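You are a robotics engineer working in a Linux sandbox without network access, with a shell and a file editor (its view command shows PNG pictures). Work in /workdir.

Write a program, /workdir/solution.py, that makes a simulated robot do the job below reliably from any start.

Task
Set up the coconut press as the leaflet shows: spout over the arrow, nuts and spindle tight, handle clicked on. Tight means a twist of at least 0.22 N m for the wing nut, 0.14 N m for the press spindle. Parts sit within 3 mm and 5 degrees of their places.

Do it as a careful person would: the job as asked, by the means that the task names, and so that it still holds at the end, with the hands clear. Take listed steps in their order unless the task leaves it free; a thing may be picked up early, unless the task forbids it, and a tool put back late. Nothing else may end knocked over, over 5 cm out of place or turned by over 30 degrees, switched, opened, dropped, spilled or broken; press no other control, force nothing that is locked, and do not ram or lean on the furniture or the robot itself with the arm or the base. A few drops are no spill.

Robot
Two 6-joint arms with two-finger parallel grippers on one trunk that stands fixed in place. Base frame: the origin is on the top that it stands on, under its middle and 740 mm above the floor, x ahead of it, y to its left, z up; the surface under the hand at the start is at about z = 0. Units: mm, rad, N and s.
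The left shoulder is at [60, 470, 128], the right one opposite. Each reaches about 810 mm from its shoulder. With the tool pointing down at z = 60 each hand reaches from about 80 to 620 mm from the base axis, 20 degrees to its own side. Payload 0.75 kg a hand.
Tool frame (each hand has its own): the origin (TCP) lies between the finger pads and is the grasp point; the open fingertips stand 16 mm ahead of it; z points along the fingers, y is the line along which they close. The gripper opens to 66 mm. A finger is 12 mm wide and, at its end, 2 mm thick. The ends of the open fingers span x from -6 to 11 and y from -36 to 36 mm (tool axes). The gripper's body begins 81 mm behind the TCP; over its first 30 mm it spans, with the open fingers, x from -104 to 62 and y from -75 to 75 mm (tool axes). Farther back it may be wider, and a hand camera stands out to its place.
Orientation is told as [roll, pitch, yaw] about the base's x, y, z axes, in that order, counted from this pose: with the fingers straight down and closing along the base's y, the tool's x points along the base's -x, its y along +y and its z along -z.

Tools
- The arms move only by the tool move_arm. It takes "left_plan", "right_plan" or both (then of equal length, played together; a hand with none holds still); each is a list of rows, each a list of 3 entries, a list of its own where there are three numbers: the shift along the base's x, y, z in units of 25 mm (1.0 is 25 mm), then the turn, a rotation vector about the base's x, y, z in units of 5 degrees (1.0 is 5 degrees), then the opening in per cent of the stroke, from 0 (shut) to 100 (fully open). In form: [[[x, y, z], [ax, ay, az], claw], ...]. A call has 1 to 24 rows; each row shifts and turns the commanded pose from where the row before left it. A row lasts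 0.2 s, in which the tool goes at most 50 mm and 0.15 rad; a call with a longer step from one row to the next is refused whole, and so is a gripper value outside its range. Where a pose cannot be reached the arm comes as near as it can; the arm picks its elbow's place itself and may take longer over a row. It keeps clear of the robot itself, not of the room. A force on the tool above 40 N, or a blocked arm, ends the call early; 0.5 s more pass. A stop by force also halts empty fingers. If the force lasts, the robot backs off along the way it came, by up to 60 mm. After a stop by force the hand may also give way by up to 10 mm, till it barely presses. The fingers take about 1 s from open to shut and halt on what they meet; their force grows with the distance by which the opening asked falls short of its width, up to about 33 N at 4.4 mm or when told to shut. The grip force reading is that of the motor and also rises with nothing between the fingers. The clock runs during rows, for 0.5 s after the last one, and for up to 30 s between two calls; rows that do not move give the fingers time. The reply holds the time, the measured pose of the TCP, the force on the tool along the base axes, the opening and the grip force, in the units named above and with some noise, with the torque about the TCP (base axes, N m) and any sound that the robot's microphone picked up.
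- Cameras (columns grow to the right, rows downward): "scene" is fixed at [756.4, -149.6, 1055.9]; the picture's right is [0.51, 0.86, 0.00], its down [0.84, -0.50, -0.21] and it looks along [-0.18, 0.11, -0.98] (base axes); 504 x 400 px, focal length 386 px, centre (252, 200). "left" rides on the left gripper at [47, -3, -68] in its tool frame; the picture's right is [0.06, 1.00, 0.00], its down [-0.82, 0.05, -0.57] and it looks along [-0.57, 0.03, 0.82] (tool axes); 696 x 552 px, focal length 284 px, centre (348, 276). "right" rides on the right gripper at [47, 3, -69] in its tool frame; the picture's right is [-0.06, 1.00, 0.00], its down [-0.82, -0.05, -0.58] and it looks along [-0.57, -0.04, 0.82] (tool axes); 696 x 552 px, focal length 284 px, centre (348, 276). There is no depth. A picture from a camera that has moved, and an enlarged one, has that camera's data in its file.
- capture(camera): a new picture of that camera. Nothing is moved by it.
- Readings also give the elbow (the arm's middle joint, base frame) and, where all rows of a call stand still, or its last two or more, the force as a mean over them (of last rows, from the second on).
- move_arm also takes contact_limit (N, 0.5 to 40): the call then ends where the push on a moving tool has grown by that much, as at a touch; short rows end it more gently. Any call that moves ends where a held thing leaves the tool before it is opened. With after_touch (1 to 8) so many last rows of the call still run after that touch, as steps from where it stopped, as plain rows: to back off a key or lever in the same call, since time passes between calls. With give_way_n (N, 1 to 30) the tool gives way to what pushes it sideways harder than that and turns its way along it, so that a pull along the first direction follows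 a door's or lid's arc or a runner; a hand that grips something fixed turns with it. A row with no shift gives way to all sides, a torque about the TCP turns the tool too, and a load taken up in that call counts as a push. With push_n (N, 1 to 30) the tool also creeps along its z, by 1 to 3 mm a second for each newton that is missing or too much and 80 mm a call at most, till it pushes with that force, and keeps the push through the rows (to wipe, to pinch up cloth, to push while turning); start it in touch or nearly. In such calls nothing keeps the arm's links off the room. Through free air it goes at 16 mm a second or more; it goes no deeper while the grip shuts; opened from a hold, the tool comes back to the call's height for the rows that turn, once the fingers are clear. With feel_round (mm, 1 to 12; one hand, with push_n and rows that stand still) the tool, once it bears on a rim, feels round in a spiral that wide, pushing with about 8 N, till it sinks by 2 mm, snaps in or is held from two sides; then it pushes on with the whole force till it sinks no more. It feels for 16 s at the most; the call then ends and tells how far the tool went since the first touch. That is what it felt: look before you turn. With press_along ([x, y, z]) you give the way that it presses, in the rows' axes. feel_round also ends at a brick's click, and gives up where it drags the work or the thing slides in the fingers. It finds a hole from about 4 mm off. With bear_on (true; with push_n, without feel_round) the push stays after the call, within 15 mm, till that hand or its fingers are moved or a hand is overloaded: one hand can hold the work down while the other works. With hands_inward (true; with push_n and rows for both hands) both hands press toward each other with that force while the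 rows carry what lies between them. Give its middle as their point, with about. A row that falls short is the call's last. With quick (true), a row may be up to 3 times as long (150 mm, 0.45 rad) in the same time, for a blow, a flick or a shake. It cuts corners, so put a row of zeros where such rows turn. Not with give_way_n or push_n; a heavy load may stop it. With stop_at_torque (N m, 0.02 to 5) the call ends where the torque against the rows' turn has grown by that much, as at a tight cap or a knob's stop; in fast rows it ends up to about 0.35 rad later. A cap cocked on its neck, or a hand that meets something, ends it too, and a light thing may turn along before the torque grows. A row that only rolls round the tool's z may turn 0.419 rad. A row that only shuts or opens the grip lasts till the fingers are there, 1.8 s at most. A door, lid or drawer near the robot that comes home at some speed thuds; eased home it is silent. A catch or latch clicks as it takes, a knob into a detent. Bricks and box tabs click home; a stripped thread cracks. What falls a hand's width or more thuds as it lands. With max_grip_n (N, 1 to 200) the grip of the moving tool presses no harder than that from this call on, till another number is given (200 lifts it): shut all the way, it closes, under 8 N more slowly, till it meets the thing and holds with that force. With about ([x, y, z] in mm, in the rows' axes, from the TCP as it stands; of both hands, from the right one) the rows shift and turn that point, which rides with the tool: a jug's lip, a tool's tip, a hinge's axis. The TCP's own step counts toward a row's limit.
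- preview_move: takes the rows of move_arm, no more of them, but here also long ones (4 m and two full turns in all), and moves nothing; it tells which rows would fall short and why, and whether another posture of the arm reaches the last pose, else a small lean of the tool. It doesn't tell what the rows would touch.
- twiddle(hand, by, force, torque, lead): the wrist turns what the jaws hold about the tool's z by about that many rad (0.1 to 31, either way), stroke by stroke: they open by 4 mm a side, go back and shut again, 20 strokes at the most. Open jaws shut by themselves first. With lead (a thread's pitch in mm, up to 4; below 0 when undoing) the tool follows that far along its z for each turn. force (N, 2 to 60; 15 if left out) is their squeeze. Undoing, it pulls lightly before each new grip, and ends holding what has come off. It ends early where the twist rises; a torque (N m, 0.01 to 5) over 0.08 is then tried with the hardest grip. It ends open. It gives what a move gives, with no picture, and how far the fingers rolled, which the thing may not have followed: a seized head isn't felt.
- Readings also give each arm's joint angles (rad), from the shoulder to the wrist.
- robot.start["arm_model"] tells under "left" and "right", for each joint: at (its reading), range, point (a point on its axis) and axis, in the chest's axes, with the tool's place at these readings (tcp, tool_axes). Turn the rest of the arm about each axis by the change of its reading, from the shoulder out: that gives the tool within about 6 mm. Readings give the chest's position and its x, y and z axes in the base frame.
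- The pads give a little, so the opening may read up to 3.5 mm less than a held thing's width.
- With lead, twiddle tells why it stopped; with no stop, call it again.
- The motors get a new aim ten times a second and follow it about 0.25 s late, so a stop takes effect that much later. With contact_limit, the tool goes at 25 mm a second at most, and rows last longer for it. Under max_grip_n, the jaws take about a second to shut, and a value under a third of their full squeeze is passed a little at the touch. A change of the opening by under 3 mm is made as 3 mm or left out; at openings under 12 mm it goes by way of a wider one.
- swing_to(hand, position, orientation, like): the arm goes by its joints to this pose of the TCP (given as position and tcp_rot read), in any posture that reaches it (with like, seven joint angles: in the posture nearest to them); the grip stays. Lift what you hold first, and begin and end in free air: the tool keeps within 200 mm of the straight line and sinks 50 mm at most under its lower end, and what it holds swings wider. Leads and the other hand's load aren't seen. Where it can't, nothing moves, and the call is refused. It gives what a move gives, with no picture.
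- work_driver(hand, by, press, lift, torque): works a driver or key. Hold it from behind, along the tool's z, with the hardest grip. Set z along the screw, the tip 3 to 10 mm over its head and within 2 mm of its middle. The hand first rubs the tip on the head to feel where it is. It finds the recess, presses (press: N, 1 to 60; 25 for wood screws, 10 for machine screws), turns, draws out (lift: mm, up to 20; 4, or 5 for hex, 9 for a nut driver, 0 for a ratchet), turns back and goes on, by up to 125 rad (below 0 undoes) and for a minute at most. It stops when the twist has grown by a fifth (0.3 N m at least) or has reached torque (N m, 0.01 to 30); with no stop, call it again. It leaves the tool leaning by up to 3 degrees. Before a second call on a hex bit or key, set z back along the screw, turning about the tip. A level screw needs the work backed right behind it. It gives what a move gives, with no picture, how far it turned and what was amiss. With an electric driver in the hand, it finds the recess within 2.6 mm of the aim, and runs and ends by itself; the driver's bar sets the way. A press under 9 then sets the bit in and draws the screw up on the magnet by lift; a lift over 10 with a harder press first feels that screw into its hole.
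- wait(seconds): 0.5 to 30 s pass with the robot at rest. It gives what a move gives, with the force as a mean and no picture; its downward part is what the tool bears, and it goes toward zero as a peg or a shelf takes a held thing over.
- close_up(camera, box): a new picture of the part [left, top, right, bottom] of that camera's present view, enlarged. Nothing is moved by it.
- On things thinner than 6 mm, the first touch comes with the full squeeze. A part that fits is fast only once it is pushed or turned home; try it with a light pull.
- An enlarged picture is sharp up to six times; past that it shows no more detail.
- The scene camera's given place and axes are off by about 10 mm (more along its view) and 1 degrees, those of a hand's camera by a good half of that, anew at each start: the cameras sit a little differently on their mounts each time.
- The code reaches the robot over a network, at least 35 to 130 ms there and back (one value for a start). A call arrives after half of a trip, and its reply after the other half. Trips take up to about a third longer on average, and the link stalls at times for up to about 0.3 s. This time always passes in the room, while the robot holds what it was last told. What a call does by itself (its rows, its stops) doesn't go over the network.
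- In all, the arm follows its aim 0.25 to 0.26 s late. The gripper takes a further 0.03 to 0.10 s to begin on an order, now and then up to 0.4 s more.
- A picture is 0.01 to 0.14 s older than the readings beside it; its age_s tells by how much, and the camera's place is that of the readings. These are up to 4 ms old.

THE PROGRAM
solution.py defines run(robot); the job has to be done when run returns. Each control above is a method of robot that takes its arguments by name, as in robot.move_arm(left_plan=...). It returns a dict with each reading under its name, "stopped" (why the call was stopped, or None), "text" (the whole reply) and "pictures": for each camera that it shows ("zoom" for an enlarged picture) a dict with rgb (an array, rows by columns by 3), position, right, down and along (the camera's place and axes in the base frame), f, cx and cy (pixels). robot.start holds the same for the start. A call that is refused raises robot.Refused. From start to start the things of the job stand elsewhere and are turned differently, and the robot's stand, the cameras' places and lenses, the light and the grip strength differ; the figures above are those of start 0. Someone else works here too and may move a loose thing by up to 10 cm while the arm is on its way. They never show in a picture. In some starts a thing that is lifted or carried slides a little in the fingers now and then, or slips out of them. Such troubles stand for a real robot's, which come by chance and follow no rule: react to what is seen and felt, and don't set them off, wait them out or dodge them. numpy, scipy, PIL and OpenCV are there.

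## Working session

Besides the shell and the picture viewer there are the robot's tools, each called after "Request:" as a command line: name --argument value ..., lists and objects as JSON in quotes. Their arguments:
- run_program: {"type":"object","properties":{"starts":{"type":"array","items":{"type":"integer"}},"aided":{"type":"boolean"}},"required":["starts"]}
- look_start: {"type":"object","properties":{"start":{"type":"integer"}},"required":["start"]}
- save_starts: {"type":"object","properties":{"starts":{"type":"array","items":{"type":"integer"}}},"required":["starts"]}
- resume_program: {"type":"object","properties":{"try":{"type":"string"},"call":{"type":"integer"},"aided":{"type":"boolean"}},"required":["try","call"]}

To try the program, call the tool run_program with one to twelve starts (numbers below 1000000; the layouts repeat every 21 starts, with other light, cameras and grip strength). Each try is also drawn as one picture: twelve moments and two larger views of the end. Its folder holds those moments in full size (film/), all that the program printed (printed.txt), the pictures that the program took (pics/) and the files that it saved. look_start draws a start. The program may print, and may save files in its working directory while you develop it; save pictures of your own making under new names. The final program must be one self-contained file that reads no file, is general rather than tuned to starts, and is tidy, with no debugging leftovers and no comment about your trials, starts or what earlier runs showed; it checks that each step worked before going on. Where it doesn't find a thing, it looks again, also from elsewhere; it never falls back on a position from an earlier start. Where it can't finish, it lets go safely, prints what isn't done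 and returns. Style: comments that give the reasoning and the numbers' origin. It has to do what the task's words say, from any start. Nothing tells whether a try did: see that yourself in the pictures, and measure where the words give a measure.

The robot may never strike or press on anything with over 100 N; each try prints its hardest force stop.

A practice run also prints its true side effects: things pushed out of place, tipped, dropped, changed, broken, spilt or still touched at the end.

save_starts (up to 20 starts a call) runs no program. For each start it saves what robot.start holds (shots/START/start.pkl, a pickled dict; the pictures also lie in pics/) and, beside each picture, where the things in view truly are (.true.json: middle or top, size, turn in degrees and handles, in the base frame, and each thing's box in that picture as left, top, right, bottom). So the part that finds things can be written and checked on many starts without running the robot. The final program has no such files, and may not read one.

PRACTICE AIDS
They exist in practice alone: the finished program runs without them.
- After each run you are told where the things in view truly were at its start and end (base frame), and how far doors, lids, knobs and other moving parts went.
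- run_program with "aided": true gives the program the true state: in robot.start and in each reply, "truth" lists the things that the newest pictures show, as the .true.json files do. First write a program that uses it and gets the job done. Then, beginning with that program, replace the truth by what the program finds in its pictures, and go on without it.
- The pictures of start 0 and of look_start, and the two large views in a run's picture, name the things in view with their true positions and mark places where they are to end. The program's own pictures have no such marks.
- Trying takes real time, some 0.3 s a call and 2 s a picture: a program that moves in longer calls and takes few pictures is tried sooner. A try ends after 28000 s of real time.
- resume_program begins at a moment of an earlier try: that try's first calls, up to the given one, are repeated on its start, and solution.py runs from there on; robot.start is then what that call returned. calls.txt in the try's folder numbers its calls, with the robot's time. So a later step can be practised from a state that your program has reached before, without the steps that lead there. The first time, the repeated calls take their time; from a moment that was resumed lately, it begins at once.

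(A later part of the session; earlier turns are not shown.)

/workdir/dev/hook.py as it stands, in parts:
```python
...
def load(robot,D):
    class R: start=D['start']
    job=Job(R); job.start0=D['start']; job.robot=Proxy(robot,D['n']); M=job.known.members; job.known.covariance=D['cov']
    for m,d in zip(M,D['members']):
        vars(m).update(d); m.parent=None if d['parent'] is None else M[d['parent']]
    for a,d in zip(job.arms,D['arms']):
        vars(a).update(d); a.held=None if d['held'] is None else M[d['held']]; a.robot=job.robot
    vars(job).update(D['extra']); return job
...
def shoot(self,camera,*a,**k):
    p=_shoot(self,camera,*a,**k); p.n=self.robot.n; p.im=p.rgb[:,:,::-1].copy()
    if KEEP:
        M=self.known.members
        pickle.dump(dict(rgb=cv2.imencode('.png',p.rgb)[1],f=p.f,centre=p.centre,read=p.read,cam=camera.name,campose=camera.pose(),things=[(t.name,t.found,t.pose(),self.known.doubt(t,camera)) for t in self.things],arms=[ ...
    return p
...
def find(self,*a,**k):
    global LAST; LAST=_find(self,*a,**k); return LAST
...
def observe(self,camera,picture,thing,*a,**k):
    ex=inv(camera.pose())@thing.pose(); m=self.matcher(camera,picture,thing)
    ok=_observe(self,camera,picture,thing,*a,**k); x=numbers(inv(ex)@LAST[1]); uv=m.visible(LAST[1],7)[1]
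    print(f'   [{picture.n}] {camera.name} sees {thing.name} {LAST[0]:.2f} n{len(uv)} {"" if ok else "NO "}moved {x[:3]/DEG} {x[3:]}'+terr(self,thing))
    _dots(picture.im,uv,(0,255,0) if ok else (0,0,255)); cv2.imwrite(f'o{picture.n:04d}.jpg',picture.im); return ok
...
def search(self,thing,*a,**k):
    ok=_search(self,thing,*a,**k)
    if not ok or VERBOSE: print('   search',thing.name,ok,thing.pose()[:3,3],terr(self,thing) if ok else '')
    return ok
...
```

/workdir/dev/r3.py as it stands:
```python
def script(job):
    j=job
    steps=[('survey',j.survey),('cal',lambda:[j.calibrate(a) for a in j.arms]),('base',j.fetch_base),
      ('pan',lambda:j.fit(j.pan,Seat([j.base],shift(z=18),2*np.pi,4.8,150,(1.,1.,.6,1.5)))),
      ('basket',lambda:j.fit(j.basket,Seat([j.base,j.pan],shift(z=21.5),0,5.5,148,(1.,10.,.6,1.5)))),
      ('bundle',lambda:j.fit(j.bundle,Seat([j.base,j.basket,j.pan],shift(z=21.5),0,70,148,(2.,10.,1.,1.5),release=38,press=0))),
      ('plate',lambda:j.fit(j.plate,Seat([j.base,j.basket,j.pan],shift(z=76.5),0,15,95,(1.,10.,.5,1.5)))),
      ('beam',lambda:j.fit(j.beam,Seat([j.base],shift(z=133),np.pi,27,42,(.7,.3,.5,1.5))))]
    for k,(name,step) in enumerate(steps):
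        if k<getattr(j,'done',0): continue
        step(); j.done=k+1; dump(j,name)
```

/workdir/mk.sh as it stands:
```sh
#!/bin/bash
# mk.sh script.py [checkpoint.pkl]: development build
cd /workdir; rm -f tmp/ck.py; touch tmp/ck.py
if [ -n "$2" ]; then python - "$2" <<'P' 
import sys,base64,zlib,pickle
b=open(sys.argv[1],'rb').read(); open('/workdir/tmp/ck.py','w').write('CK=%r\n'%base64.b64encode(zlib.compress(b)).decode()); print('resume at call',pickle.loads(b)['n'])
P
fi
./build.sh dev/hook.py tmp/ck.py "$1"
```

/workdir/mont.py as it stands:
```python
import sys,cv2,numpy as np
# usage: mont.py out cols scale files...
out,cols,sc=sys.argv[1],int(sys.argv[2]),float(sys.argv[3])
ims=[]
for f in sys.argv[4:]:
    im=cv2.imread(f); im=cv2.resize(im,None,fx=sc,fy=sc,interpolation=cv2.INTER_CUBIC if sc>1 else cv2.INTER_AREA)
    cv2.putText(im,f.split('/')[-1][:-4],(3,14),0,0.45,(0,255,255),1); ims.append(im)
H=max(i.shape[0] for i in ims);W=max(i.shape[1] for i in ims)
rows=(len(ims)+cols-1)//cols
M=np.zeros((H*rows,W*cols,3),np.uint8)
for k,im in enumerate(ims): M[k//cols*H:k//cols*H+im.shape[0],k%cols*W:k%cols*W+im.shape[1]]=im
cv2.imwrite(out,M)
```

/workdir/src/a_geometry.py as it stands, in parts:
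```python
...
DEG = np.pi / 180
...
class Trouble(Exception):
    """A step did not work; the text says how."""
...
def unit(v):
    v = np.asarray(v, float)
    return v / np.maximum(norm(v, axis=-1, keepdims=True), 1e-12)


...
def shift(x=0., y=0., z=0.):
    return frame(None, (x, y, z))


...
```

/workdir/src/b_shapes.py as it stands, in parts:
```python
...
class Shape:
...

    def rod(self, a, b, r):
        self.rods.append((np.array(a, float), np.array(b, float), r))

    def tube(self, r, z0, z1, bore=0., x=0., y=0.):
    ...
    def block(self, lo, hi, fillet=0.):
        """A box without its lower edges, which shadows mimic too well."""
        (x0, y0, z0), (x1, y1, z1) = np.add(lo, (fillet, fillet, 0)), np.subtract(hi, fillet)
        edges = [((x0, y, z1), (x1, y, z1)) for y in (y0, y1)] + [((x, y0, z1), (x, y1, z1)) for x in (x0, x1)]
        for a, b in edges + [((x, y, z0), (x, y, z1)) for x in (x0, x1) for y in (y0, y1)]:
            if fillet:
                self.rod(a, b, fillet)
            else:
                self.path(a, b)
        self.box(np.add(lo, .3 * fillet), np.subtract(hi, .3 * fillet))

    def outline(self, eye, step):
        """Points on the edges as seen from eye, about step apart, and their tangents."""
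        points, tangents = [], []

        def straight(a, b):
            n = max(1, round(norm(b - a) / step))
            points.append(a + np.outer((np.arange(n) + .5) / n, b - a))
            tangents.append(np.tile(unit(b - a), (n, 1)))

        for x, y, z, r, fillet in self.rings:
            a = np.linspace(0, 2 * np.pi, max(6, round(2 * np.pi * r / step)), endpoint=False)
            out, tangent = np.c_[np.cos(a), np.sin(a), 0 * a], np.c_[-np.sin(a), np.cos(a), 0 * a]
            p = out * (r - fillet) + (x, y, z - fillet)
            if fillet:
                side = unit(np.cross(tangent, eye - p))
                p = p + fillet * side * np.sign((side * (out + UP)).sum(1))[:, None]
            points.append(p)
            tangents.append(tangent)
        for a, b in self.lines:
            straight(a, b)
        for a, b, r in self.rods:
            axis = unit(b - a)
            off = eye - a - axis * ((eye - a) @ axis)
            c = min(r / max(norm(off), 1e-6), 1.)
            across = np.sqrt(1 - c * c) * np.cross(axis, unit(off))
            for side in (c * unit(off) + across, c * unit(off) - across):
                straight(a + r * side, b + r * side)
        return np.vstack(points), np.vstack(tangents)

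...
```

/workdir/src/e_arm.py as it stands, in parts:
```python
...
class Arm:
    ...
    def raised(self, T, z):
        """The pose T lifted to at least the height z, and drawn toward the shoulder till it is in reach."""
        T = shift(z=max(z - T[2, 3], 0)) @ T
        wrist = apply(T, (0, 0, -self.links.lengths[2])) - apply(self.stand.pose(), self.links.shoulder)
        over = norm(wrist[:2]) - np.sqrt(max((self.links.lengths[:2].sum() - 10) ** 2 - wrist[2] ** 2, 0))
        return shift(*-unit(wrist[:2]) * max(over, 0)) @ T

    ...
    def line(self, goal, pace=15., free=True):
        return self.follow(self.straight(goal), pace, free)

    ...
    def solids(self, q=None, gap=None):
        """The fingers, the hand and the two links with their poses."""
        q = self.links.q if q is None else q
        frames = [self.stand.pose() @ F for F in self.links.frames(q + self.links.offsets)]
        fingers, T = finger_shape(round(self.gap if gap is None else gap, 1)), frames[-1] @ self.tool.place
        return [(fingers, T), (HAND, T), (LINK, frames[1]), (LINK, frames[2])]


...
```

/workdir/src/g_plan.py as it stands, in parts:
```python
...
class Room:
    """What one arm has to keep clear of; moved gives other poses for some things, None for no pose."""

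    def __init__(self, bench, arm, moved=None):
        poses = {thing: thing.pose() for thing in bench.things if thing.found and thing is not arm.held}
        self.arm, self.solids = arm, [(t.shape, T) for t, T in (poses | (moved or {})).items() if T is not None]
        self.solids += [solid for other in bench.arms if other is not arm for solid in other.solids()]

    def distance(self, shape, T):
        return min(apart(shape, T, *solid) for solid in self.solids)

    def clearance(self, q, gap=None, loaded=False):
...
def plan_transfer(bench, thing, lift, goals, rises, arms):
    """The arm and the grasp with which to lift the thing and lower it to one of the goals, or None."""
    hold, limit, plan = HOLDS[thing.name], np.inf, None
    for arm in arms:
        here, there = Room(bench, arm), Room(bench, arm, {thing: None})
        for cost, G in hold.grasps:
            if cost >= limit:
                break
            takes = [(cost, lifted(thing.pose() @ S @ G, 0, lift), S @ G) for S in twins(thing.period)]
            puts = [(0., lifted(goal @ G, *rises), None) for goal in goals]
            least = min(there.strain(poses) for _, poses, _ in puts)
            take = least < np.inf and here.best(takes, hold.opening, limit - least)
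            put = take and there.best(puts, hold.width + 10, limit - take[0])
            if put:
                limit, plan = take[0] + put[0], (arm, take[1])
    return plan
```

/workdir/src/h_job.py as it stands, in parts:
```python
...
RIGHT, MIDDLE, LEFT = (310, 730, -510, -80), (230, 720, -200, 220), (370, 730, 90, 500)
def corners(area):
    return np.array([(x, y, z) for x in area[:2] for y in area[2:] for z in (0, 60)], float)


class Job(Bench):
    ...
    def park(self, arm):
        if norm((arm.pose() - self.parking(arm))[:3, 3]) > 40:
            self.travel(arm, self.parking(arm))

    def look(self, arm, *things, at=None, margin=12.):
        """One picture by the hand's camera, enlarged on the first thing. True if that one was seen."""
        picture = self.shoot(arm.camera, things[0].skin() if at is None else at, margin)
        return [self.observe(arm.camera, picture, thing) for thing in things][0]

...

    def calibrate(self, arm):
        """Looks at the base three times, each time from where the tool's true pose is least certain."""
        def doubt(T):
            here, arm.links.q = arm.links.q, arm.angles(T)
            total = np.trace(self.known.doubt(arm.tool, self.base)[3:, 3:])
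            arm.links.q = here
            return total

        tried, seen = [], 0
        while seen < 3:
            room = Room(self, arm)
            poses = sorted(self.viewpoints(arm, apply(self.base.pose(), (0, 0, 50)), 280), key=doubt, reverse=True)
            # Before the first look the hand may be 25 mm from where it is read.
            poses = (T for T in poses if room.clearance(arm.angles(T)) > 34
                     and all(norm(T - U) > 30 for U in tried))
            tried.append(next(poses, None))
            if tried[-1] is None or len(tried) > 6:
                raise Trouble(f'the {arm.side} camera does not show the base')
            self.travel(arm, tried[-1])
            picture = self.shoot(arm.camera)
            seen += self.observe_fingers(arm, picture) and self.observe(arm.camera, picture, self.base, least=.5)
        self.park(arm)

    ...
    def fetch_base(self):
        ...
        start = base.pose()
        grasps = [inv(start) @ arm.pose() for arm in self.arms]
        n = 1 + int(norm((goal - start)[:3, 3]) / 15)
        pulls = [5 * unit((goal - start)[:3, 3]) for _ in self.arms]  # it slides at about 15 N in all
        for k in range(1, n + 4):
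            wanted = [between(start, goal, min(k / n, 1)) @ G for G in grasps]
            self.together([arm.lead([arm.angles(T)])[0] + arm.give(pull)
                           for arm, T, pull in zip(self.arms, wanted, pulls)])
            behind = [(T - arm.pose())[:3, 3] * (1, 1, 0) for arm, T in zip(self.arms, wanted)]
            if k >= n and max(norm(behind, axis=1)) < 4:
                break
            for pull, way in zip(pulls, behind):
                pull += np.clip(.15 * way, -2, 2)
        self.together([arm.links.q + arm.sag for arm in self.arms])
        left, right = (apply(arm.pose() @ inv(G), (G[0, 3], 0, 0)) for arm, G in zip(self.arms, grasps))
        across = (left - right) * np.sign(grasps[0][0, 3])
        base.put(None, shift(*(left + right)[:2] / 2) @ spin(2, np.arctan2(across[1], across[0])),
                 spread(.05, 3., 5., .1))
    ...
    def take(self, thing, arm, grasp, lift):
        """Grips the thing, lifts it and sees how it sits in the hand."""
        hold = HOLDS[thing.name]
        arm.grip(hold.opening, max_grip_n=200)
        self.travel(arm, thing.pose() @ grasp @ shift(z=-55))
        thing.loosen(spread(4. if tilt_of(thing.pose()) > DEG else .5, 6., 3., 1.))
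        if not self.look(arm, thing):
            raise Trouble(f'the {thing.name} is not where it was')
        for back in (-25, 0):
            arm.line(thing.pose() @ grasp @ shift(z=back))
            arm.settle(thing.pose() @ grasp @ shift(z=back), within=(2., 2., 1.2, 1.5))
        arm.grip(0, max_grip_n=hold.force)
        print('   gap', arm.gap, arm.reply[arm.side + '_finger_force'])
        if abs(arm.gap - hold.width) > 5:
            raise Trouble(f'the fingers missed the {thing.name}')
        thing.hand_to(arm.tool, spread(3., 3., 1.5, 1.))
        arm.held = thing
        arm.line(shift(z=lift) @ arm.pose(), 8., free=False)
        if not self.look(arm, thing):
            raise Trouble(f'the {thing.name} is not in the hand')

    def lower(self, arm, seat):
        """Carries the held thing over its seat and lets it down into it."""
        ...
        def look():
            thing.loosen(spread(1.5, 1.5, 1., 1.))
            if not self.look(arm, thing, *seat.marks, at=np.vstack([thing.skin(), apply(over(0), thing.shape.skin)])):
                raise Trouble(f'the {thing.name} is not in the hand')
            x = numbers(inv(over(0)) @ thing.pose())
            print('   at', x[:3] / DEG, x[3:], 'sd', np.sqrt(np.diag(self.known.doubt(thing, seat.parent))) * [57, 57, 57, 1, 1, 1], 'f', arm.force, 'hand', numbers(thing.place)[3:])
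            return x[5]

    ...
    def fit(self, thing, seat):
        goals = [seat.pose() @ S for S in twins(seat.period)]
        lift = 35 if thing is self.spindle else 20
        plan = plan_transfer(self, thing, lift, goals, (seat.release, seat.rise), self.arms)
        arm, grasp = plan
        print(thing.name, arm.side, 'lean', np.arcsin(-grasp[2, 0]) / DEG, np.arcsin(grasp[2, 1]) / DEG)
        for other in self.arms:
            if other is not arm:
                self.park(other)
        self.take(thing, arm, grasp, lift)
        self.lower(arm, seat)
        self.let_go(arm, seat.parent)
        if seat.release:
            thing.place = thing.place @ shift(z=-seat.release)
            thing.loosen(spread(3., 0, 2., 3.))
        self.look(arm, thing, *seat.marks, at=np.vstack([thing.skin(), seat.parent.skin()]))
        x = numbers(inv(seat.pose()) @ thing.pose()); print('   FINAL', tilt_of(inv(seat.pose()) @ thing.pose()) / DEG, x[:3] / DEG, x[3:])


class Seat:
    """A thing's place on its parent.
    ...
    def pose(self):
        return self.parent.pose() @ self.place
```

Request:
run_program --starts '[1]' --aided true

```text
start 1: the program ran to its end; ended at 345 s after 173 calls; force stops 0; side effects: none; picture: runs/016_start1/film.png
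truly, at the start (base frame, mm): coconut press base middle [530.0, 59.0, 80.0], turned 88.0 degrees; drip pan middle [599.0, -180.0, 23.0], turned 90.0 degrees; pierced basket middle [399.0, -335.0, 45.0], turned -38.0 degrees; grated coconut bundle middle [646.0, -292.0, 38.0], turned 78.0 degrees; pressing plate middle [527.0, -306.0, 28.0], turned 15.0 degrees; cross beam middle [656.0, 329.0, 41.0], turned 92.0 degrees; wing nut middle [578.0, 262.0, 40.0], turned 92.0 degrees; wing nut middle [576.0, 336.0, 40.0], turned 92.0 degrees; press spindle middle [493.0, 404.0, 49.0], turned 92.0 degrees; red press handle middle [477.0, 293.0, 37.0], turned 92.0 degrees; coconut press leaflet middle [178.0, 41.0, 133.0], turned 88.0 degrees; press parts rack middle [555.0, 346.0, 15.0], turned 92.0 degrees; press parts board middle [530.0, -235.0, 5.0], turned 90.0 degrees
truly, at the end (base frame, mm): coconut press base middle [349.0, 13.0, 80.0], turned 88.0 degrees; drip pan middle [364.0, 12.0, 31.0], turned 87.0 degrees; pierced basket middle [349.0, 13.0, 57.0], turned 68.0 degrees; grated coconut bundle middle [347.0, 9.0, 50.0], turned 120.0 degrees; pressing plate middle [463.0, -294.0, 28.0], turned 13.0 degrees; cross beam middle [656.0, 329.0, 41.0], turned 92.0 degrees; wing nut middle [578.0, 262.0, 40.0], turned 92.0 degrees; wing nut middle [576.0, 336.0, 40.0], turned 92.0 degrees; press spindle middle [493.0, 404.0, 49.0], turned 92.0 degrees; red press handle middle [477.0, 293.0, 37.0], turned 92.0 degrees; press parts board middle [530.0, -235.0, 5.0], turned 90.0 degrees; press parts rack middle [555.0, 346.0, 15.0], turned 92.0 degrees
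ved [-0.1 -0.1 -0. ] [ 0.4  0.1 -0.1] err [-3.4 -3.8  0. ] yaw -0.8 tilt 0.0/0
   [161] right sees basket 0.72 n146 moved [ 0.2  0.  -0. ] [-0.1  0.3  0.3] err [-3.3 -3.3 -0.2] yaw 0.0 tilt 0.2/0
   [161] right sees pan 0.80 n99 moved [-0.   0.  -0.1] [-0.  -0.1  0. ] err [-3.4 -3.9  0.4] yaw 0.2 tilt 0.2/0
   at [0.3 0.5 1.7] [-0.5  1.3 75.9] sd [ 0.4  0.4 12.2  0.4  0.4  0.3] f [ 1.6  3.  -0.4] hand [18.   0.2 50. ]
   settled True [0.  0.5 1.3] [ 0.3  0.  72.7]
   [164] right sees bundle 0.62 n141 moved [ 1.4 -0.  -0. ] [ 0.8  0.7 -0.5] err [-2.  -2.  -1.4] yaw 0.0 tilt 1.3/0
   [164] right sees base 0.80 n113 moved [-0.1 -0.   0. ] [ 0.3 -0.2  0.1] err [-3.4 -3.8  0. ] yaw -0.8 tilt 0.0/0
   [164] right sees basket 0.76 n189 moved [ 0.1 -0.1 -0. ] [-0.   0.1  0.3] err [-3.3 -3.3 -0.1] yaw 0.0 tilt 0.2/0
   [164] right sees pan 0.84 n119 moved [ 0.   0.  -0.1] [-0.1 -0.2 -0.1] err [-3.3 -3.9  0.4] yaw 0.2 tilt 0.2/0
   at [ 1.3  0.2 -0.1] [ 1.2 -1.1 37.5] sd [ 0.4  0.4 12.3  0.4  0.4  0.3] f [ 0.6 -0.3  1.2] hand [17.4  0.6 50.7]
   [168] right sees bundle 0.57 n31 moved [ 0.6 -1.4  0. ] [-0.7 -0.1 -2.9] err [-1.7 -0.3 -4.3] yaw 0.0 tilt 2.3/0
   [168] right sees base 0.72 n243 moved [0.  0.1 0. ] [0.3 0.  0.4] err [-3.4 -3.8  0. ] yaw -0.8 tilt 0.0/0
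   [168] right sees basket 0.74 n156 moved [-0.  0.  0.] [-0.1  0.3 -0.2] err [-2.4 -3.4 -0.2] yaw 0.0 tilt 0.2/0
   [168] right sees pan 0.81 n150 moved [-0.1 -0.  -0.1] [-0.  -0.2  0.1] err [-3.3 -4.   0.4] yaw 0.2 tilt 0.2/0
   FINAL 2.3819544163022663 [  1.5  -1.9 -45. ] [ 0.3  0.6 -3.5]
== bundle done at call 168, real 502s
plate right lean 20.000000000000007 0.0
   [173] right sees plate 0.07 n233 NO moved [-0.4 -0.1 -0. ] [ -0.4 -20.    2.6] err [ 53.5 -14.7  -0. ] yaw 0.0 tilt 0.0/0
Traceback (most recent call last):
  File "solution.py", line 1459, in run
    try: script(job)
         ~~~~~~^^^^^
  File "solution.py", line 1471, in script
    step(); j.done=k+1; dump(j,name)
    ~~~~^^
  File "solution.py", line 1467, in <lambda>
    ('plate',lambda:j.fit(j.plate,Seat([j.base,j.basket,j.pan],shift(z=76.5),0,15,95,(1.,10.,.5,1.5)))),
                    ~~~~~^^^^^^^^^^^^^^^^^^^^^^^^^^^^^^^^^^^^^^^^^^^^^^^^^^^^^^^^^^^^^^^^^^^^^^^^^^^^^
  File "solution.py", line 1360, in fit
    self.take(thing, arm, grasp, lift)
    ~~~~~~~~~^^^^^^^^^^^^^^^^^^^^^^^^^
  File "solution.py", line 1297, in take
    raise Trouble(f'the {thing.name} is not where it was')
<run_path>.Trouble: the plate is not where it was
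```

```bash
cd /workdir/runs/016_start1 && grep -v "sees base 0.[678].* moved \[[- 0.]*[0-4]\?[- 0.]*" printed.txt | cut -c1-150 | head -70
```

```text
== survey done at call 7, real 31s
== cal done at call 39, real 160s
   [44] left sees base 0.45 n435 moved [0.2 0.3 0. ] [3.7 0.3 1.4] err [-2.6 -2.2  0. ] yaw 0.0 tilt 0.0/0
   [76] right sees base 0.52 n430 moved [-0.1 -0.2 -0.4] [-2.6 -2.2  0.5] err [-2.7 -4.3  0. ] yaw -0.7 tilt 0.0/0
== base done at call 82, real 276s
pan right lean 9.999999999999995 0.0
   [86] right sees pan 0.78 n272 moved [-0.  -0.1  0.7] [-1.9  0.9 -0.4] err [-2.9 -4.1 -0.2] yaw -0.2 tilt 0.1/0
   gap 1.0 33.4
   [96] right sees pan 0.69 n170 moved [-1.5 -0.7  2. ] [ 2.9  0.1 -0.3] err [-2.1 -4.5  0.6] yaw -1.4 tilt 0.6/1
   [100] right sees pan 0.72 n171 moved [ 0.7 -0.1  0.9] [-0.   0.8  0.7] err [-2.7 -2.5  0.1] yaw -1.2 tilt 0.8/2
   at [0.7 0.1 0.8] [ -1.1   0.2 151.1] sd [0.4 0.4 0.4 0.7 0.7 0.6] f [2.7 7.2 0.2] hand [  2.5 -50.9  27.8]
   [103] right sees pan 0.78 n169 moved [ 0.2 -0.1  0.3] [-0.   0.2  0.3] err [-2.8 -3.2  0.8] yaw -0.8 tilt 0.5/1
   at [ 0.5 -0.1 -0.1] [-0.8 -0.9 12.5] sd [0.4 0.3 0.4 0.3 0.3 0.5] f [-0.2 -0.7 -0.6] hand [  2.4 -50.7  27.5]
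   settled True [ 0.8 -0.1 -0.1] [-0.6 -0.1  7.8]
   [106] right sees pan 0.76 n169 moved [-0.   0.1  0.1] [-0.2  0.1 -0.1] err [-3.5 -3.4 -0.1] yaw -0.0 tilt 0.0/0
   at [ 0.   0.  -0.2] [ 0.1 -1.3  0. ] sd [0.4 0.3 0.4 0.3 0.3 0.5] f [ 0.5 -0.9 10.3] hand [  2.6 -50.5  27.6]
   [110] right sees pan 0.74 n158 moved [-0.   0.2  0.2] [-0.8  0.4  0.2] err [-3.  -4.   0.3] yaw 0.1 tilt 0.1/0
   FINAL 0.1473471754461109 [ 0.1 -0.1  0.1] [-0.5 -0.6  0.4]
== pan done at call 110, real 360s
basket right lean 20.000000000000007 0.0
   [116] right sees basket 0.76 n235 moved [ 0.  -0.1  0. ] [-0.1 -2.1  0.1] err [-3.2 -3.9  0.1] yaw 0.0 tilt 0.1/0
   gap 3.0 32.6
   [121] right sees basket 0.77 n177 moved [-0.7 -0.1  0. ] [ 1.9 -1.   0.6] err [-2.9 -3.5  0.1] yaw 0.0 tilt 0.7/1
   [125] right sees basket 0.78 n176 moved [-0.2  0.   0. ] [ 0.1 -0.2  0.1] err [-3.3 -2.6 -0.4] yaw 0.0 tilt 0.6/1
   [125] right sees pan 0.73 n70 moved [-0.1  0.1  0.4] [ 0.5  0.4 -0.1] err [-3.4 -4.   0.4] yaw 0.4 tilt 0.1/0
   at [-0.4  0.  -0.1] [  0.3  -1.3 149.2] sd [ 0.3  0.3 12.1  0.6  0.6  0.6] f [3.8 6.5 1.5] hand [ 21.8 -35.4  62.8]
   [129] right sees basket 0.74 n177 moved [-0.1 -0.   0. ] [ 0.1 -0.1  0.1] err [-3.3 -3.2 -0.3] yaw 0.0 tilt 0.4/0
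   [129] right sees pan 0.80 n185 moved [ 0.   0.2 -0.3] [ 0.3 -0.  -0.1] err [-3.3 -3.9  0.3] yaw 0.3 tilt 0.2/0
   at [0.3 0.3 1.7] [-0.5  1.5 10.4] sd [ 0.3  0.3 12.2  0.3  0.3  0.4] f [ 2.9  3.6 -0.3] hand [ 21.7 -35.5  62.7]
   settled True [ 0.1 -0.1  0.7] [-0.2  0.2  7.4]
   [138] right sees basket 0.70 n177 moved [-0.2  0.2  0. ] [-0.1 -0.3  0.1] err [-2.9 -3.3  0.6] yaw 0.0 tilt 0.5/1
   [138] right sees pan 0.80 n191 moved [ 0.1  0.2 -0.1] [ 0. -0. -0.] err [-3.3 -3.9  0.3] yaw 0.3 tilt 0.2/0
   at [-0.4 -0.2 -0.1] [ 0.1 -1.8  1.1] sd [ 0.3  0.3 12.3  0.3  0.3  0.4] f [-1.3 -2.3  7. ] hand [ 21.6 -35.8  62.6]
   [142] right sees basket 0.69 n113 moved [0.7 0.4 0. ] [ 0.4  0.8 -0.8] err [-2.8 -3.  -0.2] yaw 0.0 tilt 0.2/0
   [142] right sees pan 0.78 n161 moved [-0.  -0.  -0.1] [-0.2 -0.1  0.1] err [-3.3 -3.9  0.3] yaw 0.3 tilt 0.2/0
   FINAL 0.16206459248612362 [-0.1  0.1 15. ] [ 0.5 -1.2  0.2]
== basket done at call 142, real 447s
bundle right lean 20.000000000000007 0.0
   [147] right sees bundle 0.60 n171 moved [0.3 0.  0. ] [ 1.3 -2.2 -2.3] err [-2.  -4.6 -1.5] yaw 0.0 tilt 0.2/0
   gap 55.8 6.4
   [155] right sees bundle 0.66 n165 moved [ 0.1 -0.3  0. ] [-0.2 -0.8  1. ] err [-1.8 -3.9 -0.7] yaw 0.0 tilt 0.4/1
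   [158] right sees bundle 0.67 n141 moved [-0.  -0.1  0. ] [ 0.2 -0.1 -0.1] err [-1.8 -1.9 -0.4] yaw 0.0 tilt 0.1/1
   [158] right sees basket 0.68 n98 moved [-0.1  0.1  0. ] [-0.1 -0.2 -0.1] err [-3.2 -3.3 -0.3] yaw 0.0 tilt 0.2/0
   [158] right sees pan 0.74 n69 moved [ 0.  -0.  -0.1] [ 0.  -0.   0.2] err [-3.3 -3.9  0.4] yaw 0.3 tilt 0.2/0
   at [-0.1  0.2 -0.3] [ -1.1   0.2 146.7] sd [ 0.4  0.4 12.1  0.6  0.5  0.4] f [ 1.2  0.8 -2.6] hand [17.7  0.1 50.1]
   [161] right sees bundle 0.65 n141 moved [-0.1  0.3  0. ] [-0.3 -0.   0. ] err [-2.5 -1.9 -1.2] yaw 0.0 tilt 0.5/0
   [161] right sees basket 0.72 n146 moved [ 0.2  0.  -0. ] [-0.1  0.3  0.3] err [-3.3 -3.3 -0.2] yaw 0.0 tilt 0.2/0
   [161] right sees pan 0.80 n99 moved [-0.   0.  -0.1] [-0.  -0.1  0. ] err [-3.4 -3.9  0.4] yaw 0.2 tilt 0.2/0
   at [0.3 0.5 1.7] [-0.5  1.3 75.9] sd [ 0.4  0.4 12.2  0.4  0.4  0.3] f [ 1.6  3.  -0.4] hand [18.   0.2 50. ]
   settled True [0.  0.5 1.3] [ 0.3  0.  72.7]
   [164] right sees bundle 0.62 n141 moved [ 1.4 -0.  -0. ] [ 0.8  0.7 -0.5] err [-2.  -2.  -1.4] yaw 0.0 tilt 1.3/0
   [164] right sees basket 0.76 n189 moved [ 0.1 -0.1 -0. ] [-0.   0.1  0.3] err [-3.3 -3.3 -0.1] yaw 0.0 tilt 0.2/0
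   [164] right sees pan 0.84 n119 moved [ 0.   0.  -0.1] [-0.1 -0.2 -0.1] err [-3.3 -3.9  0.4] yaw 0.2 tilt 0.2/0
   at [ 1.3  0.2 -0.1] [ 1.2 -1.1 37.5] sd [ 0.4  0.4 12.3  0.4  0.4  0.3] f [ 0.6 -0.3  1.2] hand [17.4  0.6 50.7]
   [168] right sees bundle 0.57 n31 moved [ 0.6 -1.4  0. ] [-0.7 -0.1 -2.9] err [-1.7 -0.3 -4.3] yaw 0.0 tilt 2.3/0
   [168] right sees basket 0.74 n156 moved [-0.  0.  0.] [-0.1  0.3 -0.2] err [-2.4 -3.4 -0.2] yaw 0.0 tilt 0.2/0
   [168] right sees pan 0.81 n150 moved [-0.1 -0.  -0.1] [-0.  -0.2  0.1] err [-3.3 -4.   0.4] yaw 0.2 tilt 0.2/0
   FINAL 2.3819544163022663 [  1.5  -1.9 -45. ] [ 0.3  0.6 -3.5]
== bundle done at call 168, real 502s
plate right lean 20.000000000000007 0.0
   [173] right sees plate 0.07 n233 NO moved [-0.4 -0.1 -0. ] [ -0.4 -20.    2.6] err [ 53.5 -14.7  -0. ] yaw 0.0 tilt 0.0/0
Traceback (most recent call last):
  File "solution.py", line 1459, in run
    try: script(job)
         ~~~~~~^^^^^
  File "solution.py", line 1471, in script
    step(); j.done=k+1; dump(j,name)
    ~~~~^^
  File "solution.py", line 1467, in <lambda>
    ('plate',lambda:j.fit(j.plate,Seat([j.base,j.basket,j.pan],shift(z=76.5),0,15,95,(1.,10.,.5,1.5)))),
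```

```bash
cd /workdir/runs/016_start1 && ls o*.jpg | tr '\n' ' '
```

```text
o0011.jpg o0015.jpg o0020.jpg o0027.jpg o0031.jpg o0036.jpg o0044.jpg o0049.jpg o0073.jpg o0076.jpg o0086.jpg o0096.jpg o0100.jpg o0103.jpg o0106.jpg o0110.jpg o0116.jpg o0121.jpg o0125.jpg o0129.jpg o0138.jpg o0142.jpg o0147.jpg o0155.jpg o0158.jpg o0161.jpg o0164.jpg o0168.jpg o0173.jpg 
```

```bash
cd /workdir/runs/016_start1 && python ../../mont.py ../../tmp/a.png 3 .75 o0044.jpg o0096.jpg o0147.jpg o0161.jpg o0164.jpg o0168.jpg; python - <<'E'
import pickle
for n in(147,155,158,161,164,168,173):
    p=pickle.load(open(f'p{n:04d}.pkl','rb'))
    print(n,[(t['centre'],t['size'],t['yaw'],t['tilt'],t['foot_top_z']) for t in p['truth'] if 'bundle' in t['name']],[t['centre'] for t in p['truth'] if 'basket' in t['name']])
E
grep -n "^16[2-7] " trace.txt
```

```text
147 [([646.0, -292.0, 38.0], [58.0, 58.0, 55.0], 78.0, 0, [10.0, 65.0])] [[350.0, 13.0, 57.0]]
155 [([645.0, -294.0, 53.0], [58.0, 58.0, 55.0], 78.0, 1, [25.0, 81.0])] [[350.0, 13.0, 57.0]]
158 [([347.0, 11.0, 196.0], [58.0, 58.0, 55.0], 120.0, 1, [168.0, 224.0])] [[350.0, 13.0, 57.0]]
161 [([347.0, 12.0, 126.0], [58.0, 58.0, 55.0], 122.0, 0, [98.0, 153.0])] [[350.0, 13.0, 57.0]]
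164 [([350.0, 11.0, 88.0], [58.0, 58.0, 55.0], 120.0, 0, [60.0, 115.0])] [[350.0, 13.0, 57.0]]
168 [([347.0, 9.0, 50.0], [58.0, 58.0, 55.0], 120.0, 0, [22.0, 77.0])] [[349.0, 13.0, 57.0]]
173 [([347.0, 9.0, 50.0], [58.0, 58.0, 55.0], 120.0, 0, [22.0, 77.0])] [[349.0, 13.0, 57.0]]
148:162 right rows 1 p [347.5  16.4 147.5] f [-1.7 -2.3 -0.7] tq [0.07, -0.01, 0.04] gap 55.8 6.4
149:163 right rows 13 p [348.7  15.  112.8] f [ 0.6 -0.3  1.2] tq [-0.05, -0.01, 0.05] gap 55.8 7.1
150:165 right rows 1 p [348.   15.7 112.8] f [ 0.1  0.6 -1.1] tq [-0.04, 0.03, -0.02] gap 55.8 6.2
151:166 right rows 1 p [348.1  15.6 112.8] f [-0.3  1.2  0.4] tq [0.02, 0.05, -0.04] gap 65.8 0.0
152:167 right rows 6 p [339.9   2.  155.2] f [ 0.2  0.3 -2.6] tq [0.04, -0.06, -0.04] gap 65.8 0.1
```

View /workdir/tmp/a.png

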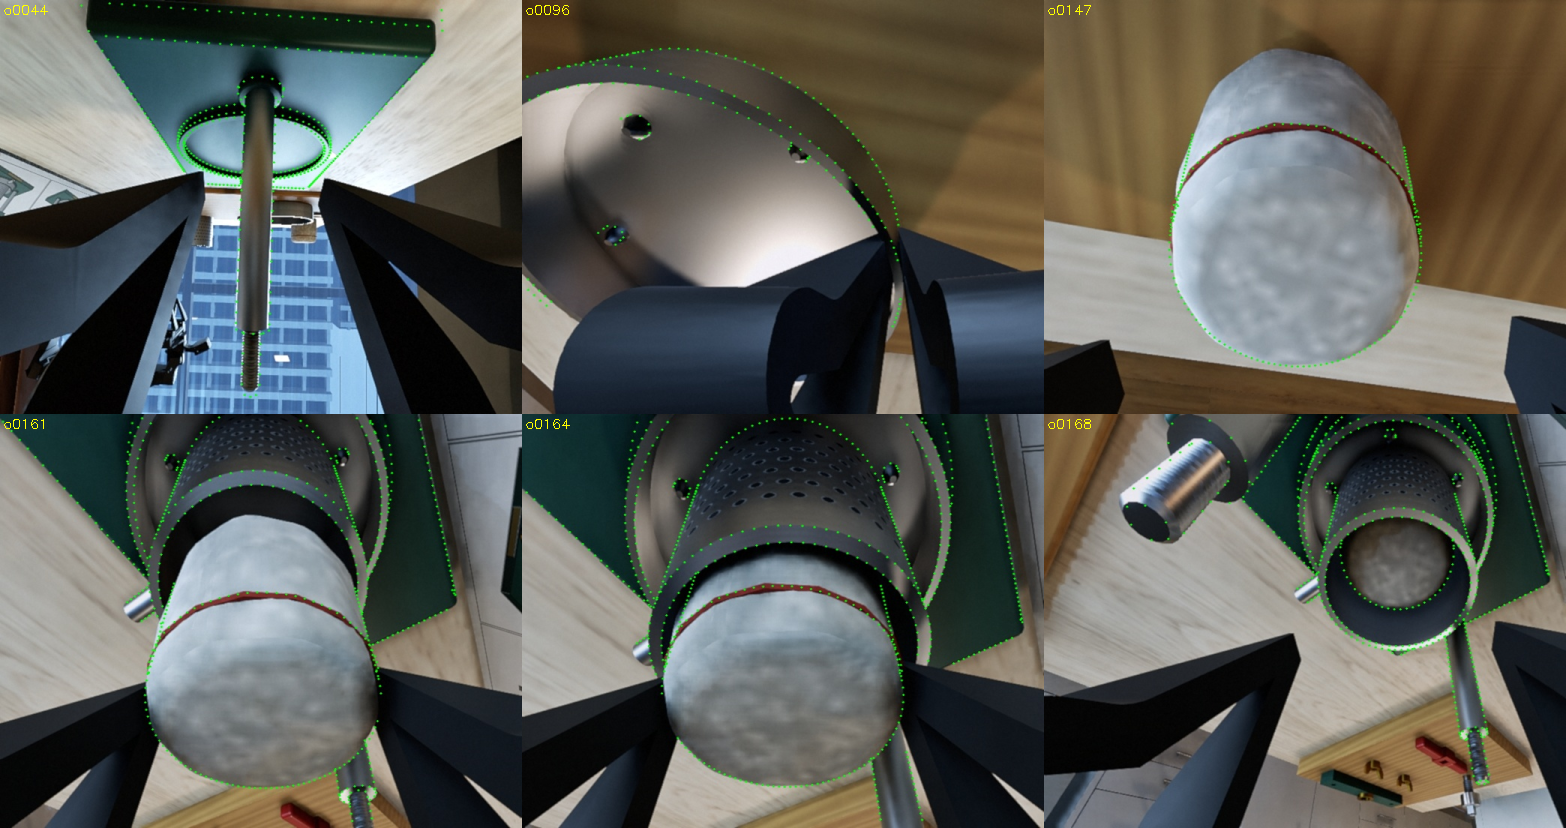

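```bash
cd /workdir/runs/016_start1 && python - <<'E'
import pickle,glob
last=None
for f in sorted(glob.glob('p0*.pkl')):
    p=pickle.load(open(f,'rb')); c=[t['centre'] for t in p['truth'] if 'plate' in t['name']]
    if c and c!=last: print(f,c); last=c
    elif c: print(f[1:5],end=' ')
E
awk '$1>=28 && $1<=95 && $2=="right"' trace.txt | cut -c1-50 | awk 'NR%2==0' | head -30; cd /workdir
```

```text
p0005.pkl [[527.0, -306.0, 28.0]]
0006 0007 0011 0015 0020 0027 0031 0036 0044 0049 0073 0076 0086 0096 0100 0103 0106 0110 0116 0121 0125 0129 0138 0142 0147 0155 0158 0161 0164 0168 p0173.pkl [[470.0, -295.0, 28.0]]
29 right rows 24 p [411.5  -6.3 177.7] f [3.9 4.8 
32 right rows 24 p [413.8   0.9 194.5] f [-2.5 -5.
34 right rows 8 p [446.6  -4.7 213. ] f [-2.8 -3.3
37 right rows 24 p [ 406.7 -424.4  266.1] f [4.1 1
39 right rows 1 p [ 305.2 -496.1  255.4] f [-0.1 -
47 right rows 24 p [523.9 -54.8  75.7] f [-4.3 -3.
50 right rows 6 p [527.3  -9.7  47.9] f [-5.2 -3.1
53 right rows 1 p [528.7  -8.1  48.7] f [0.4 0.9 0
55 right rows 2 p [500.6 -13.5  47.8] f [11.6  5.1
57 right rows 2 p [470.8 -19.5  47. ] f [10.9  7.7
59 right rows 2 p [442.2 -27.   46.1] f [ 9.9 12.9
61 right rows 2 p [416.8 -34.6  45.7] f [ 8.4 16.4
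63 right rows 2 p [389.5 -42.4  45.1] f [ 7.2 22. 
65 right rows 2 p [362.8 -50.1  45. ] f [ 7.2 24.6
67 right rows 1 p [347.6 -55.   45.1] f [ 7.3 28. 
69 right rows 1 p [346.9 -55.3  45.2] f [ 4.  32.5
74 right rows 1 p [347.  -54.9  45.3] f [-0.6  0.3
80 right rows 24 p [ 347.3 -407.7  225.5] f [ 0.5 
82 right rows 1 p [ 304.2 -496.6  254.9] f [-1.1  
84 right rows 22 p [ 536.8 -195.4   85.3] f [-5.4 
87 right rows 4 p [ 539.4 -192.6   65.8] f [ 0.2 -
89 right rows 3 p [ 535.7 -189.6   39.6] f [ 0.8 -
91 right rows 1 p [ 533.3 -191.1   34.5] f [-2.2 -
93 right rows 1 p [ 535.5 -190.5   38. ] f [ 4.3  
95 right rows 5 p [ 532.9 -193.2   52.7] f [-0.5  
```

```bash
cd /workdir && python - <<'E'
p='src/b_shapes.py'; s=open(p).read()
s=s.replace('''    def rod(self, a, b, r):
        self.rods.append((np.array(a, float), np.array(b, float), r))
''','''    def rod(self, a, b, r, outward=None):
        """A round bar, or with outward only that quarter of it which rounds off an edge."""
        self.rods.append((np.array(a, float), np.array(b, float), r, outward))
''')
s=s.replace('''        edges = [((x0, y, z1), (x1, y, z1)) for y in (y0, y1)] + [((x, y0, z1), (x, y1, z1)) for x in (x0, x1)]
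        for a, b in edges + [((x, y, z0), (x, y, z1)) for x in (x0, x1) for y in (y0, y1)]:
            if fillet:
                self.rod(a, b, fillet)
''','''        xs, ys = ((x0, -1), (x1, 1)), ((y0, -1), (y1, 1))
        edges = [((x0, y, z1), (x1, y, z1), (0, v, 1)) for y, v in ys]
        edges += [((x, y0, z1), (x, y1, z1), (u, 0, 1)) for x, u in xs]
        edges += [((x, y, z0), (x, y, z1), (u, v, 0)) for x, u in xs for y, v in ys]
        for a, b, outward in edges:
            if fillet:
                self.rod(a, b, fillet, unit(outward))
''')
s=s.replace('''        for a, b, r in self.rods:''','''        for a, b, r, outward in self.rods:''')
s=s.replace('''                straight(a + r * side, b + r * side)
''','''                if outward is None or side @ outward > .5:
                    straight(a + r * side, b + r * side)
''')
open(p,'w').write(s)
p='src/h_job.py'; s=open(p).read()
s=s.replace('''            behind = [(T - arm.pose())[:3, 3] * (1, 1, 0) for arm, T in zip(self.arms, wanted)]
''','''            behind = np.array([(T - arm.pose())[:3, 3] * (1, 1, 0) for arm, T in zip(self.arms, wanted)])
            # The posts keep their distance, so an error in it must not make the arms fight.
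            across = unit((wanted[0] - wanted[1])[:3, 3] * (1, 1, 0))
            behind -= np.outer((behind - behind.mean(0)) @ across, across)
''')
s=s.replace('''    def calibrate(self, arm):''','''    def find(self, thing):
        """Looks for a thing that is not where it was: first round that place, then all over the table."""
        thing.found = False
        for arm in self.arms:
            if arm.pose()[2, 3] < 150:
                arm.line(arm.raised(arm.pose(), 170))
            self.park(arm)
        x, y = thing.pose()[:2, 3]
        for areas in ([(x - 130, x + 130, y - 130, y + 130)], [RIGHT, MIDDLE, LEFT]):
            if self.search(thing, [(self.scene, self.shoot(self.scene, corners(area)), area) for area in areas]):
                return
        raise Trouble(f'the {thing.name} was not found')

    def calibrate(self, arm):''')
s=s.replace('''        if not self.look(arm, thing):
            raise Trouble(f'the {thing.name} is not where it was')
        for back in (-25, 0):
            arm.line(thing.pose() @ grasp @ shift(z=back))
''','''        for back in (-25, 0):
            if not self.look(arm, thing):
                raise Trouble(f'the {thing.name} is not where it was')
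            arm.line(thing.pose() @ grasp @ shift(z=back))
''')
s=s.replace('''        plan = plan_transfer(self, thing, lift, goals, (seat.release, seat.rise), self.arms)
        arm, grasp = plan
        print(thing.name, arm.side, 'lean', np.arcsin(-grasp[2, 0]) / DEG, np.arcsin(grasp[2, 1]) / DEG)
        for other in self.arms:
            if other is not arm:
                self.park(other)
        self.take(thing, arm, grasp, lift)
        self.lower(arm, seat)
''','''        for attempt in range(2):
            plan = plan_transfer(self, thing, lift, goals, (seat.release, seat.rise), self.arms)
            arm, grasp = plan
            print(thing.name, arm.side, 'lean', np.arcsin(-grasp[2, 0]) / DEG, np.arcsin(grasp[2, 1]) / DEG)
            for other in self.arms:
                if other is not arm:
                    self.park(other)
            try:
                self.take(thing, arm, grasp, lift)
                break
            except Trouble:
                self.find(thing)
        self.lower(arm, seat)
        if 'nut' in thing.name or thing is self.spindle or thing is self.handle: return arm
''')
open(p,'w').write(s)
p='src/g_plan.py'; s=open(p).read()
s=s.replace('''        poses = {thing: thing.pose() for thing in bench.things if thing.found and thing is not arm.held}
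        self.arm, self.solids = arm, [(t.shape, T) for t, T in (poses | (moved or {})).items() if T is not None]
        self.solids += [solid for other in bench.arms if other is not arm for solid in other.solids()]
''','''        poses = {thing: thing.pose() for thing in bench.things if thing.found and thing is not arm.held}
        self.arm, self.solids = arm, [(t.shape, T) for t, T in (poses | (moved or {})).items() if T is not None]
        if not alone:
            self.solids += [solid for other in bench.arms if other is not arm for solid in other.solids()]
''').replace('''    """What one arm has to keep clear of; moved gives other poses for some things, None for no pose."""

    def __init__(self, bench, arm, moved=None):''','''    """What one arm has to keep clear of."""

    def __init__(self, bench, arm, moved=None, alone=False):
        """moved: other poses for some things, None for those that are gone. alone: the other arm will give way."""''')
s=s.replace("Room(bench, arm), Room(bench, arm, {thing: None})","Room(bench, arm, alone=True), Room(bench, arm, {thing: None}, alone=True)")
open(p,'w').write(s)
p='dev/hook.py'; s=open(p).read()
s=s.replace('''    print(f'   [{picture.n}] {camera.name} sees''','''    if not(ok and LAST[0]>.55 and norm(x[3:])<1.5 and not VERBOSE): print(f'   [{picture.n}] {camera.name} sees''')
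open(p,'w').write(s)
p='dev/r3.py'; s=open(p).read()
s=s.replace("(.7,.3,.5,1.5))))]","(.7,.3,.5,1.5)))),\n      ('nut',lambda:j.fit(j.nuts[0],Seat([j.beam,j.base],shift(72,0,18),0,9,24,(1.,10.,.5,1.5),release=6.)))]")
open(p,'w').write(s)
E
./mk.sh dev/r3.py runs/016_start1/ck_bundle.pkl
```

```text
resume at call 168
1502 solution.py
```

Request:
resume_program --try "016_start1" --call 168 --aided true

```text
start 1: the program ran to its end; ended at 489 s after 107 calls; force stops 0; side effects: press beam is still touched; picture: runs/017_start1/film.png
truly, at the start (base frame, mm): coconut press base middle [530.0, 59.0, 80.0], turned 88.0 degrees; drip pan middle [599.0, -180.0, 23.0], turned 90.0 degrees; pierced basket middle [399.0, -335.0, 45.0], turned -38.0 degrees; grated coconut bundle middle [646.0, -292.0, 38.0], turned 78.0 degrees; pressing plate middle [527.0, -306.0, 28.0], turned 15.0 degrees; cross beam middle [656.0, 329.0, 41.0], turned 92.0 degrees; wing nut middle [578.0, 262.0, 40.0], turned 92.0 degrees; wing nut middle [576.0, 336.0, 40.0], turned 92.0 degrees; press spindle middle [493.0, 404.0, 49.0], turned 92.0 degrees; red press handle middle [477.0, 293.0, 37.0], turned 92.0 degrees; coconut press leaflet middle [178.0, 41.0, 133.0], turned 88.0 degrees; press parts rack middle [555.0, 346.0, 15.0], turned 92.0 degrees; press parts board middle [530.0, -235.0, 5.0], turned 90.0 degrees
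truly, at the end (base frame, mm): coconut press base middle [349.0, 13.0, 80.0], turned 88.0 degrees; drip pan middle [364.0, 12.0, 31.0], turned 87.0 degrees; pierced basket middle [350.0, 13.0, 57.0], turned 68.0 degrees; pressing plate middle [350.0, 13.0, 95.0], turned -50.0 degrees; cross beam middle [353.0, 5.0, 172.0], turned 88.0 degrees; wing nut middle [578.0, 262.0, 40.0], turned 92.0 degrees; wing nut middle [576.0, 336.0, 40.0], turned 92.0 degrees; press spindle middle [493.0, 404.0, 49.0], turned 92.0 degrees; red press handle middle [477.0, 293.0, 37.0], turned 92.0 degrees; coconut press leaflet middle [178.0, 41.0, 133.0], turned 88.0 degrees; press parts board middle [530.0, -235.0, 5.0], turned 90.0 degrees; press parts rack middle [555.0, 346.0, 15.0], turned 92.0 degrees
0.3 1.1 0.8 1. ] f [ 1.8 -1.4 -2.6] hand [ 8.2  0.1 18.1]
   settled True [-0.1  0.  -0. ] [ 0.   0.1 29.1]
   at [ 1.1 -0.6  0.3] [ 7.4  3.3 28. ] sd [0.5 0.3 0.3 1.1 0.9 1.1] f [-0.9  4.2 18.4] hand [ 8.4  0.  17.4]
   at [-0.6  0.   0.1] [-0.9  1.  31.5] sd [0.5 0.3 0.3 1.2 0.9 1.1] f [ 2.3 -2.4 -5.4] hand [ 8.5 -0.  17.3]
   settled True [-0.5  0.1 -0.3] [-0.2  0.3 31.5]
   at [ 1.9 -0.5  0.1] [ 7.3  3.1 28. ] sd [0.5 0.3 0.3 1.2 0.9 1.1] f [-0.9  4.1 16.9] hand [ 8.7  0.1 16.6]
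   at [0.5 0.1 0. ] [ 0.1 -0.5 32.8] sd [0.5 0.3 0.3 1.3 0.9 1.2] f [ 0.2 -0.7 -4.6] hand [ 8.8  0.1 16.5]
   settled True [0.2 0.4 0.3] [ 0.2  0.2 29.3]
   [256] left sees base 0.00 n8 NO moved [0. 0. 0.] [0. 0. 0.] err [-3.1 -3.5  0. ] yaw -0.9 tilt 0.0/0
   at [ 1.5 -0.5  0.5] [ 6.9  3.7 28.1] sd [0.5 0.3 0.4 1.4 1.1 1.2] f [-2.6  3.2 18. ] hand [ 8.6  0.1 15.9]
   [258] left sees base 0.00 n0 NO moved [0. 0. 0.] [0. 0. 0.] err [-3.1 -3.5  0. ] yaw -0.9 tilt 0.0/0
   at [-0.1 -0.1 -0.2] [-0.5 -0.7 31.8] sd [0.5 0.4 0.4 1.4 1.1 1.3] f [ 1.9 -3.4 -4.9] hand [ 8.6  0.1 15.8]
   settled True [-0.3  0.1  0. ] [-0.3 -0.4 30. ]
   [263] left sees base 0.00 n0 NO moved [0. 0. 0.] [0. 0. 0.] err [-3.1 -3.5  0. ] yaw -0.9 tilt 0.0/0
   at [ 0.8 -0.5  0.1] [ 0.4  0.8 27.4] sd [0.5 0.4 0.4 1.4 1.2 1.3] f [-10.2  18.7  20.2] hand [ 8.7  0.  15. ]
   [265] left sees base 0.00 n0 NO moved [0. 0. 0.] [0. 0. 0.] err [-3.1 -3.5  0. ] yaw -0.9 tilt 0.0/0
   at [-0.1  0.1 -0.3] [-0.4 -1.4 32.6] sd [0.5 0.4 0.4 1.5 1.2 1.3] f [-2.4  3.2 -6.2] hand [ 8.7  0.  14.9]
   settled False [0.  0.4 0.1] [-0.4  0.6 29.9]
   [275] left sees base 0.00 n0 NO moved [0. 0. 0.] [0. 0. 0.] err [-3.1 -3.5  0. ] yaw -0.9 tilt 0.0/0
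   at [ 1.2 -0.5  0.6] [ 6.2  4.6 27.8] sd [0.5 0.4 0.4 1.5 1.3 1.4] f [-1.7  4.5 16.7] hand [ 8.7 -0.  14.1]
Traceback (most recent call last):
  File "solution.py", line 1488, in run
    try: script(job)
         ~~~~~~^^^^^
  File "solution.py", line 1502, in script
    step(); j.done=k+1; dump(j,name)
    ~~~~^^
  File "solution.py", line 1498, in <lambda>
    ('beam',lambda:j.fit(j.beam,Seat([j.base],shift(z=133),np.pi,27,42,(.7,.3,.5,1.5)))),
                   ~~~~~^^^^^^^^^^^^^^^^^^^^^^^^^^^^^^^^^^^^^^^^^^^^^^^^^^^^^^^^^^^^^^^
  File "solution.py", line 1389, in fit
    self.lower(arm, seat)
    ~~~~~~~~~~^^^^^^^^^^^
  File "solution.py", line 1364, in lower
    raise Trouble(f'the {thing.name} does not go into its place')
<run_path>.Trouble: the beam does not go into its place
```

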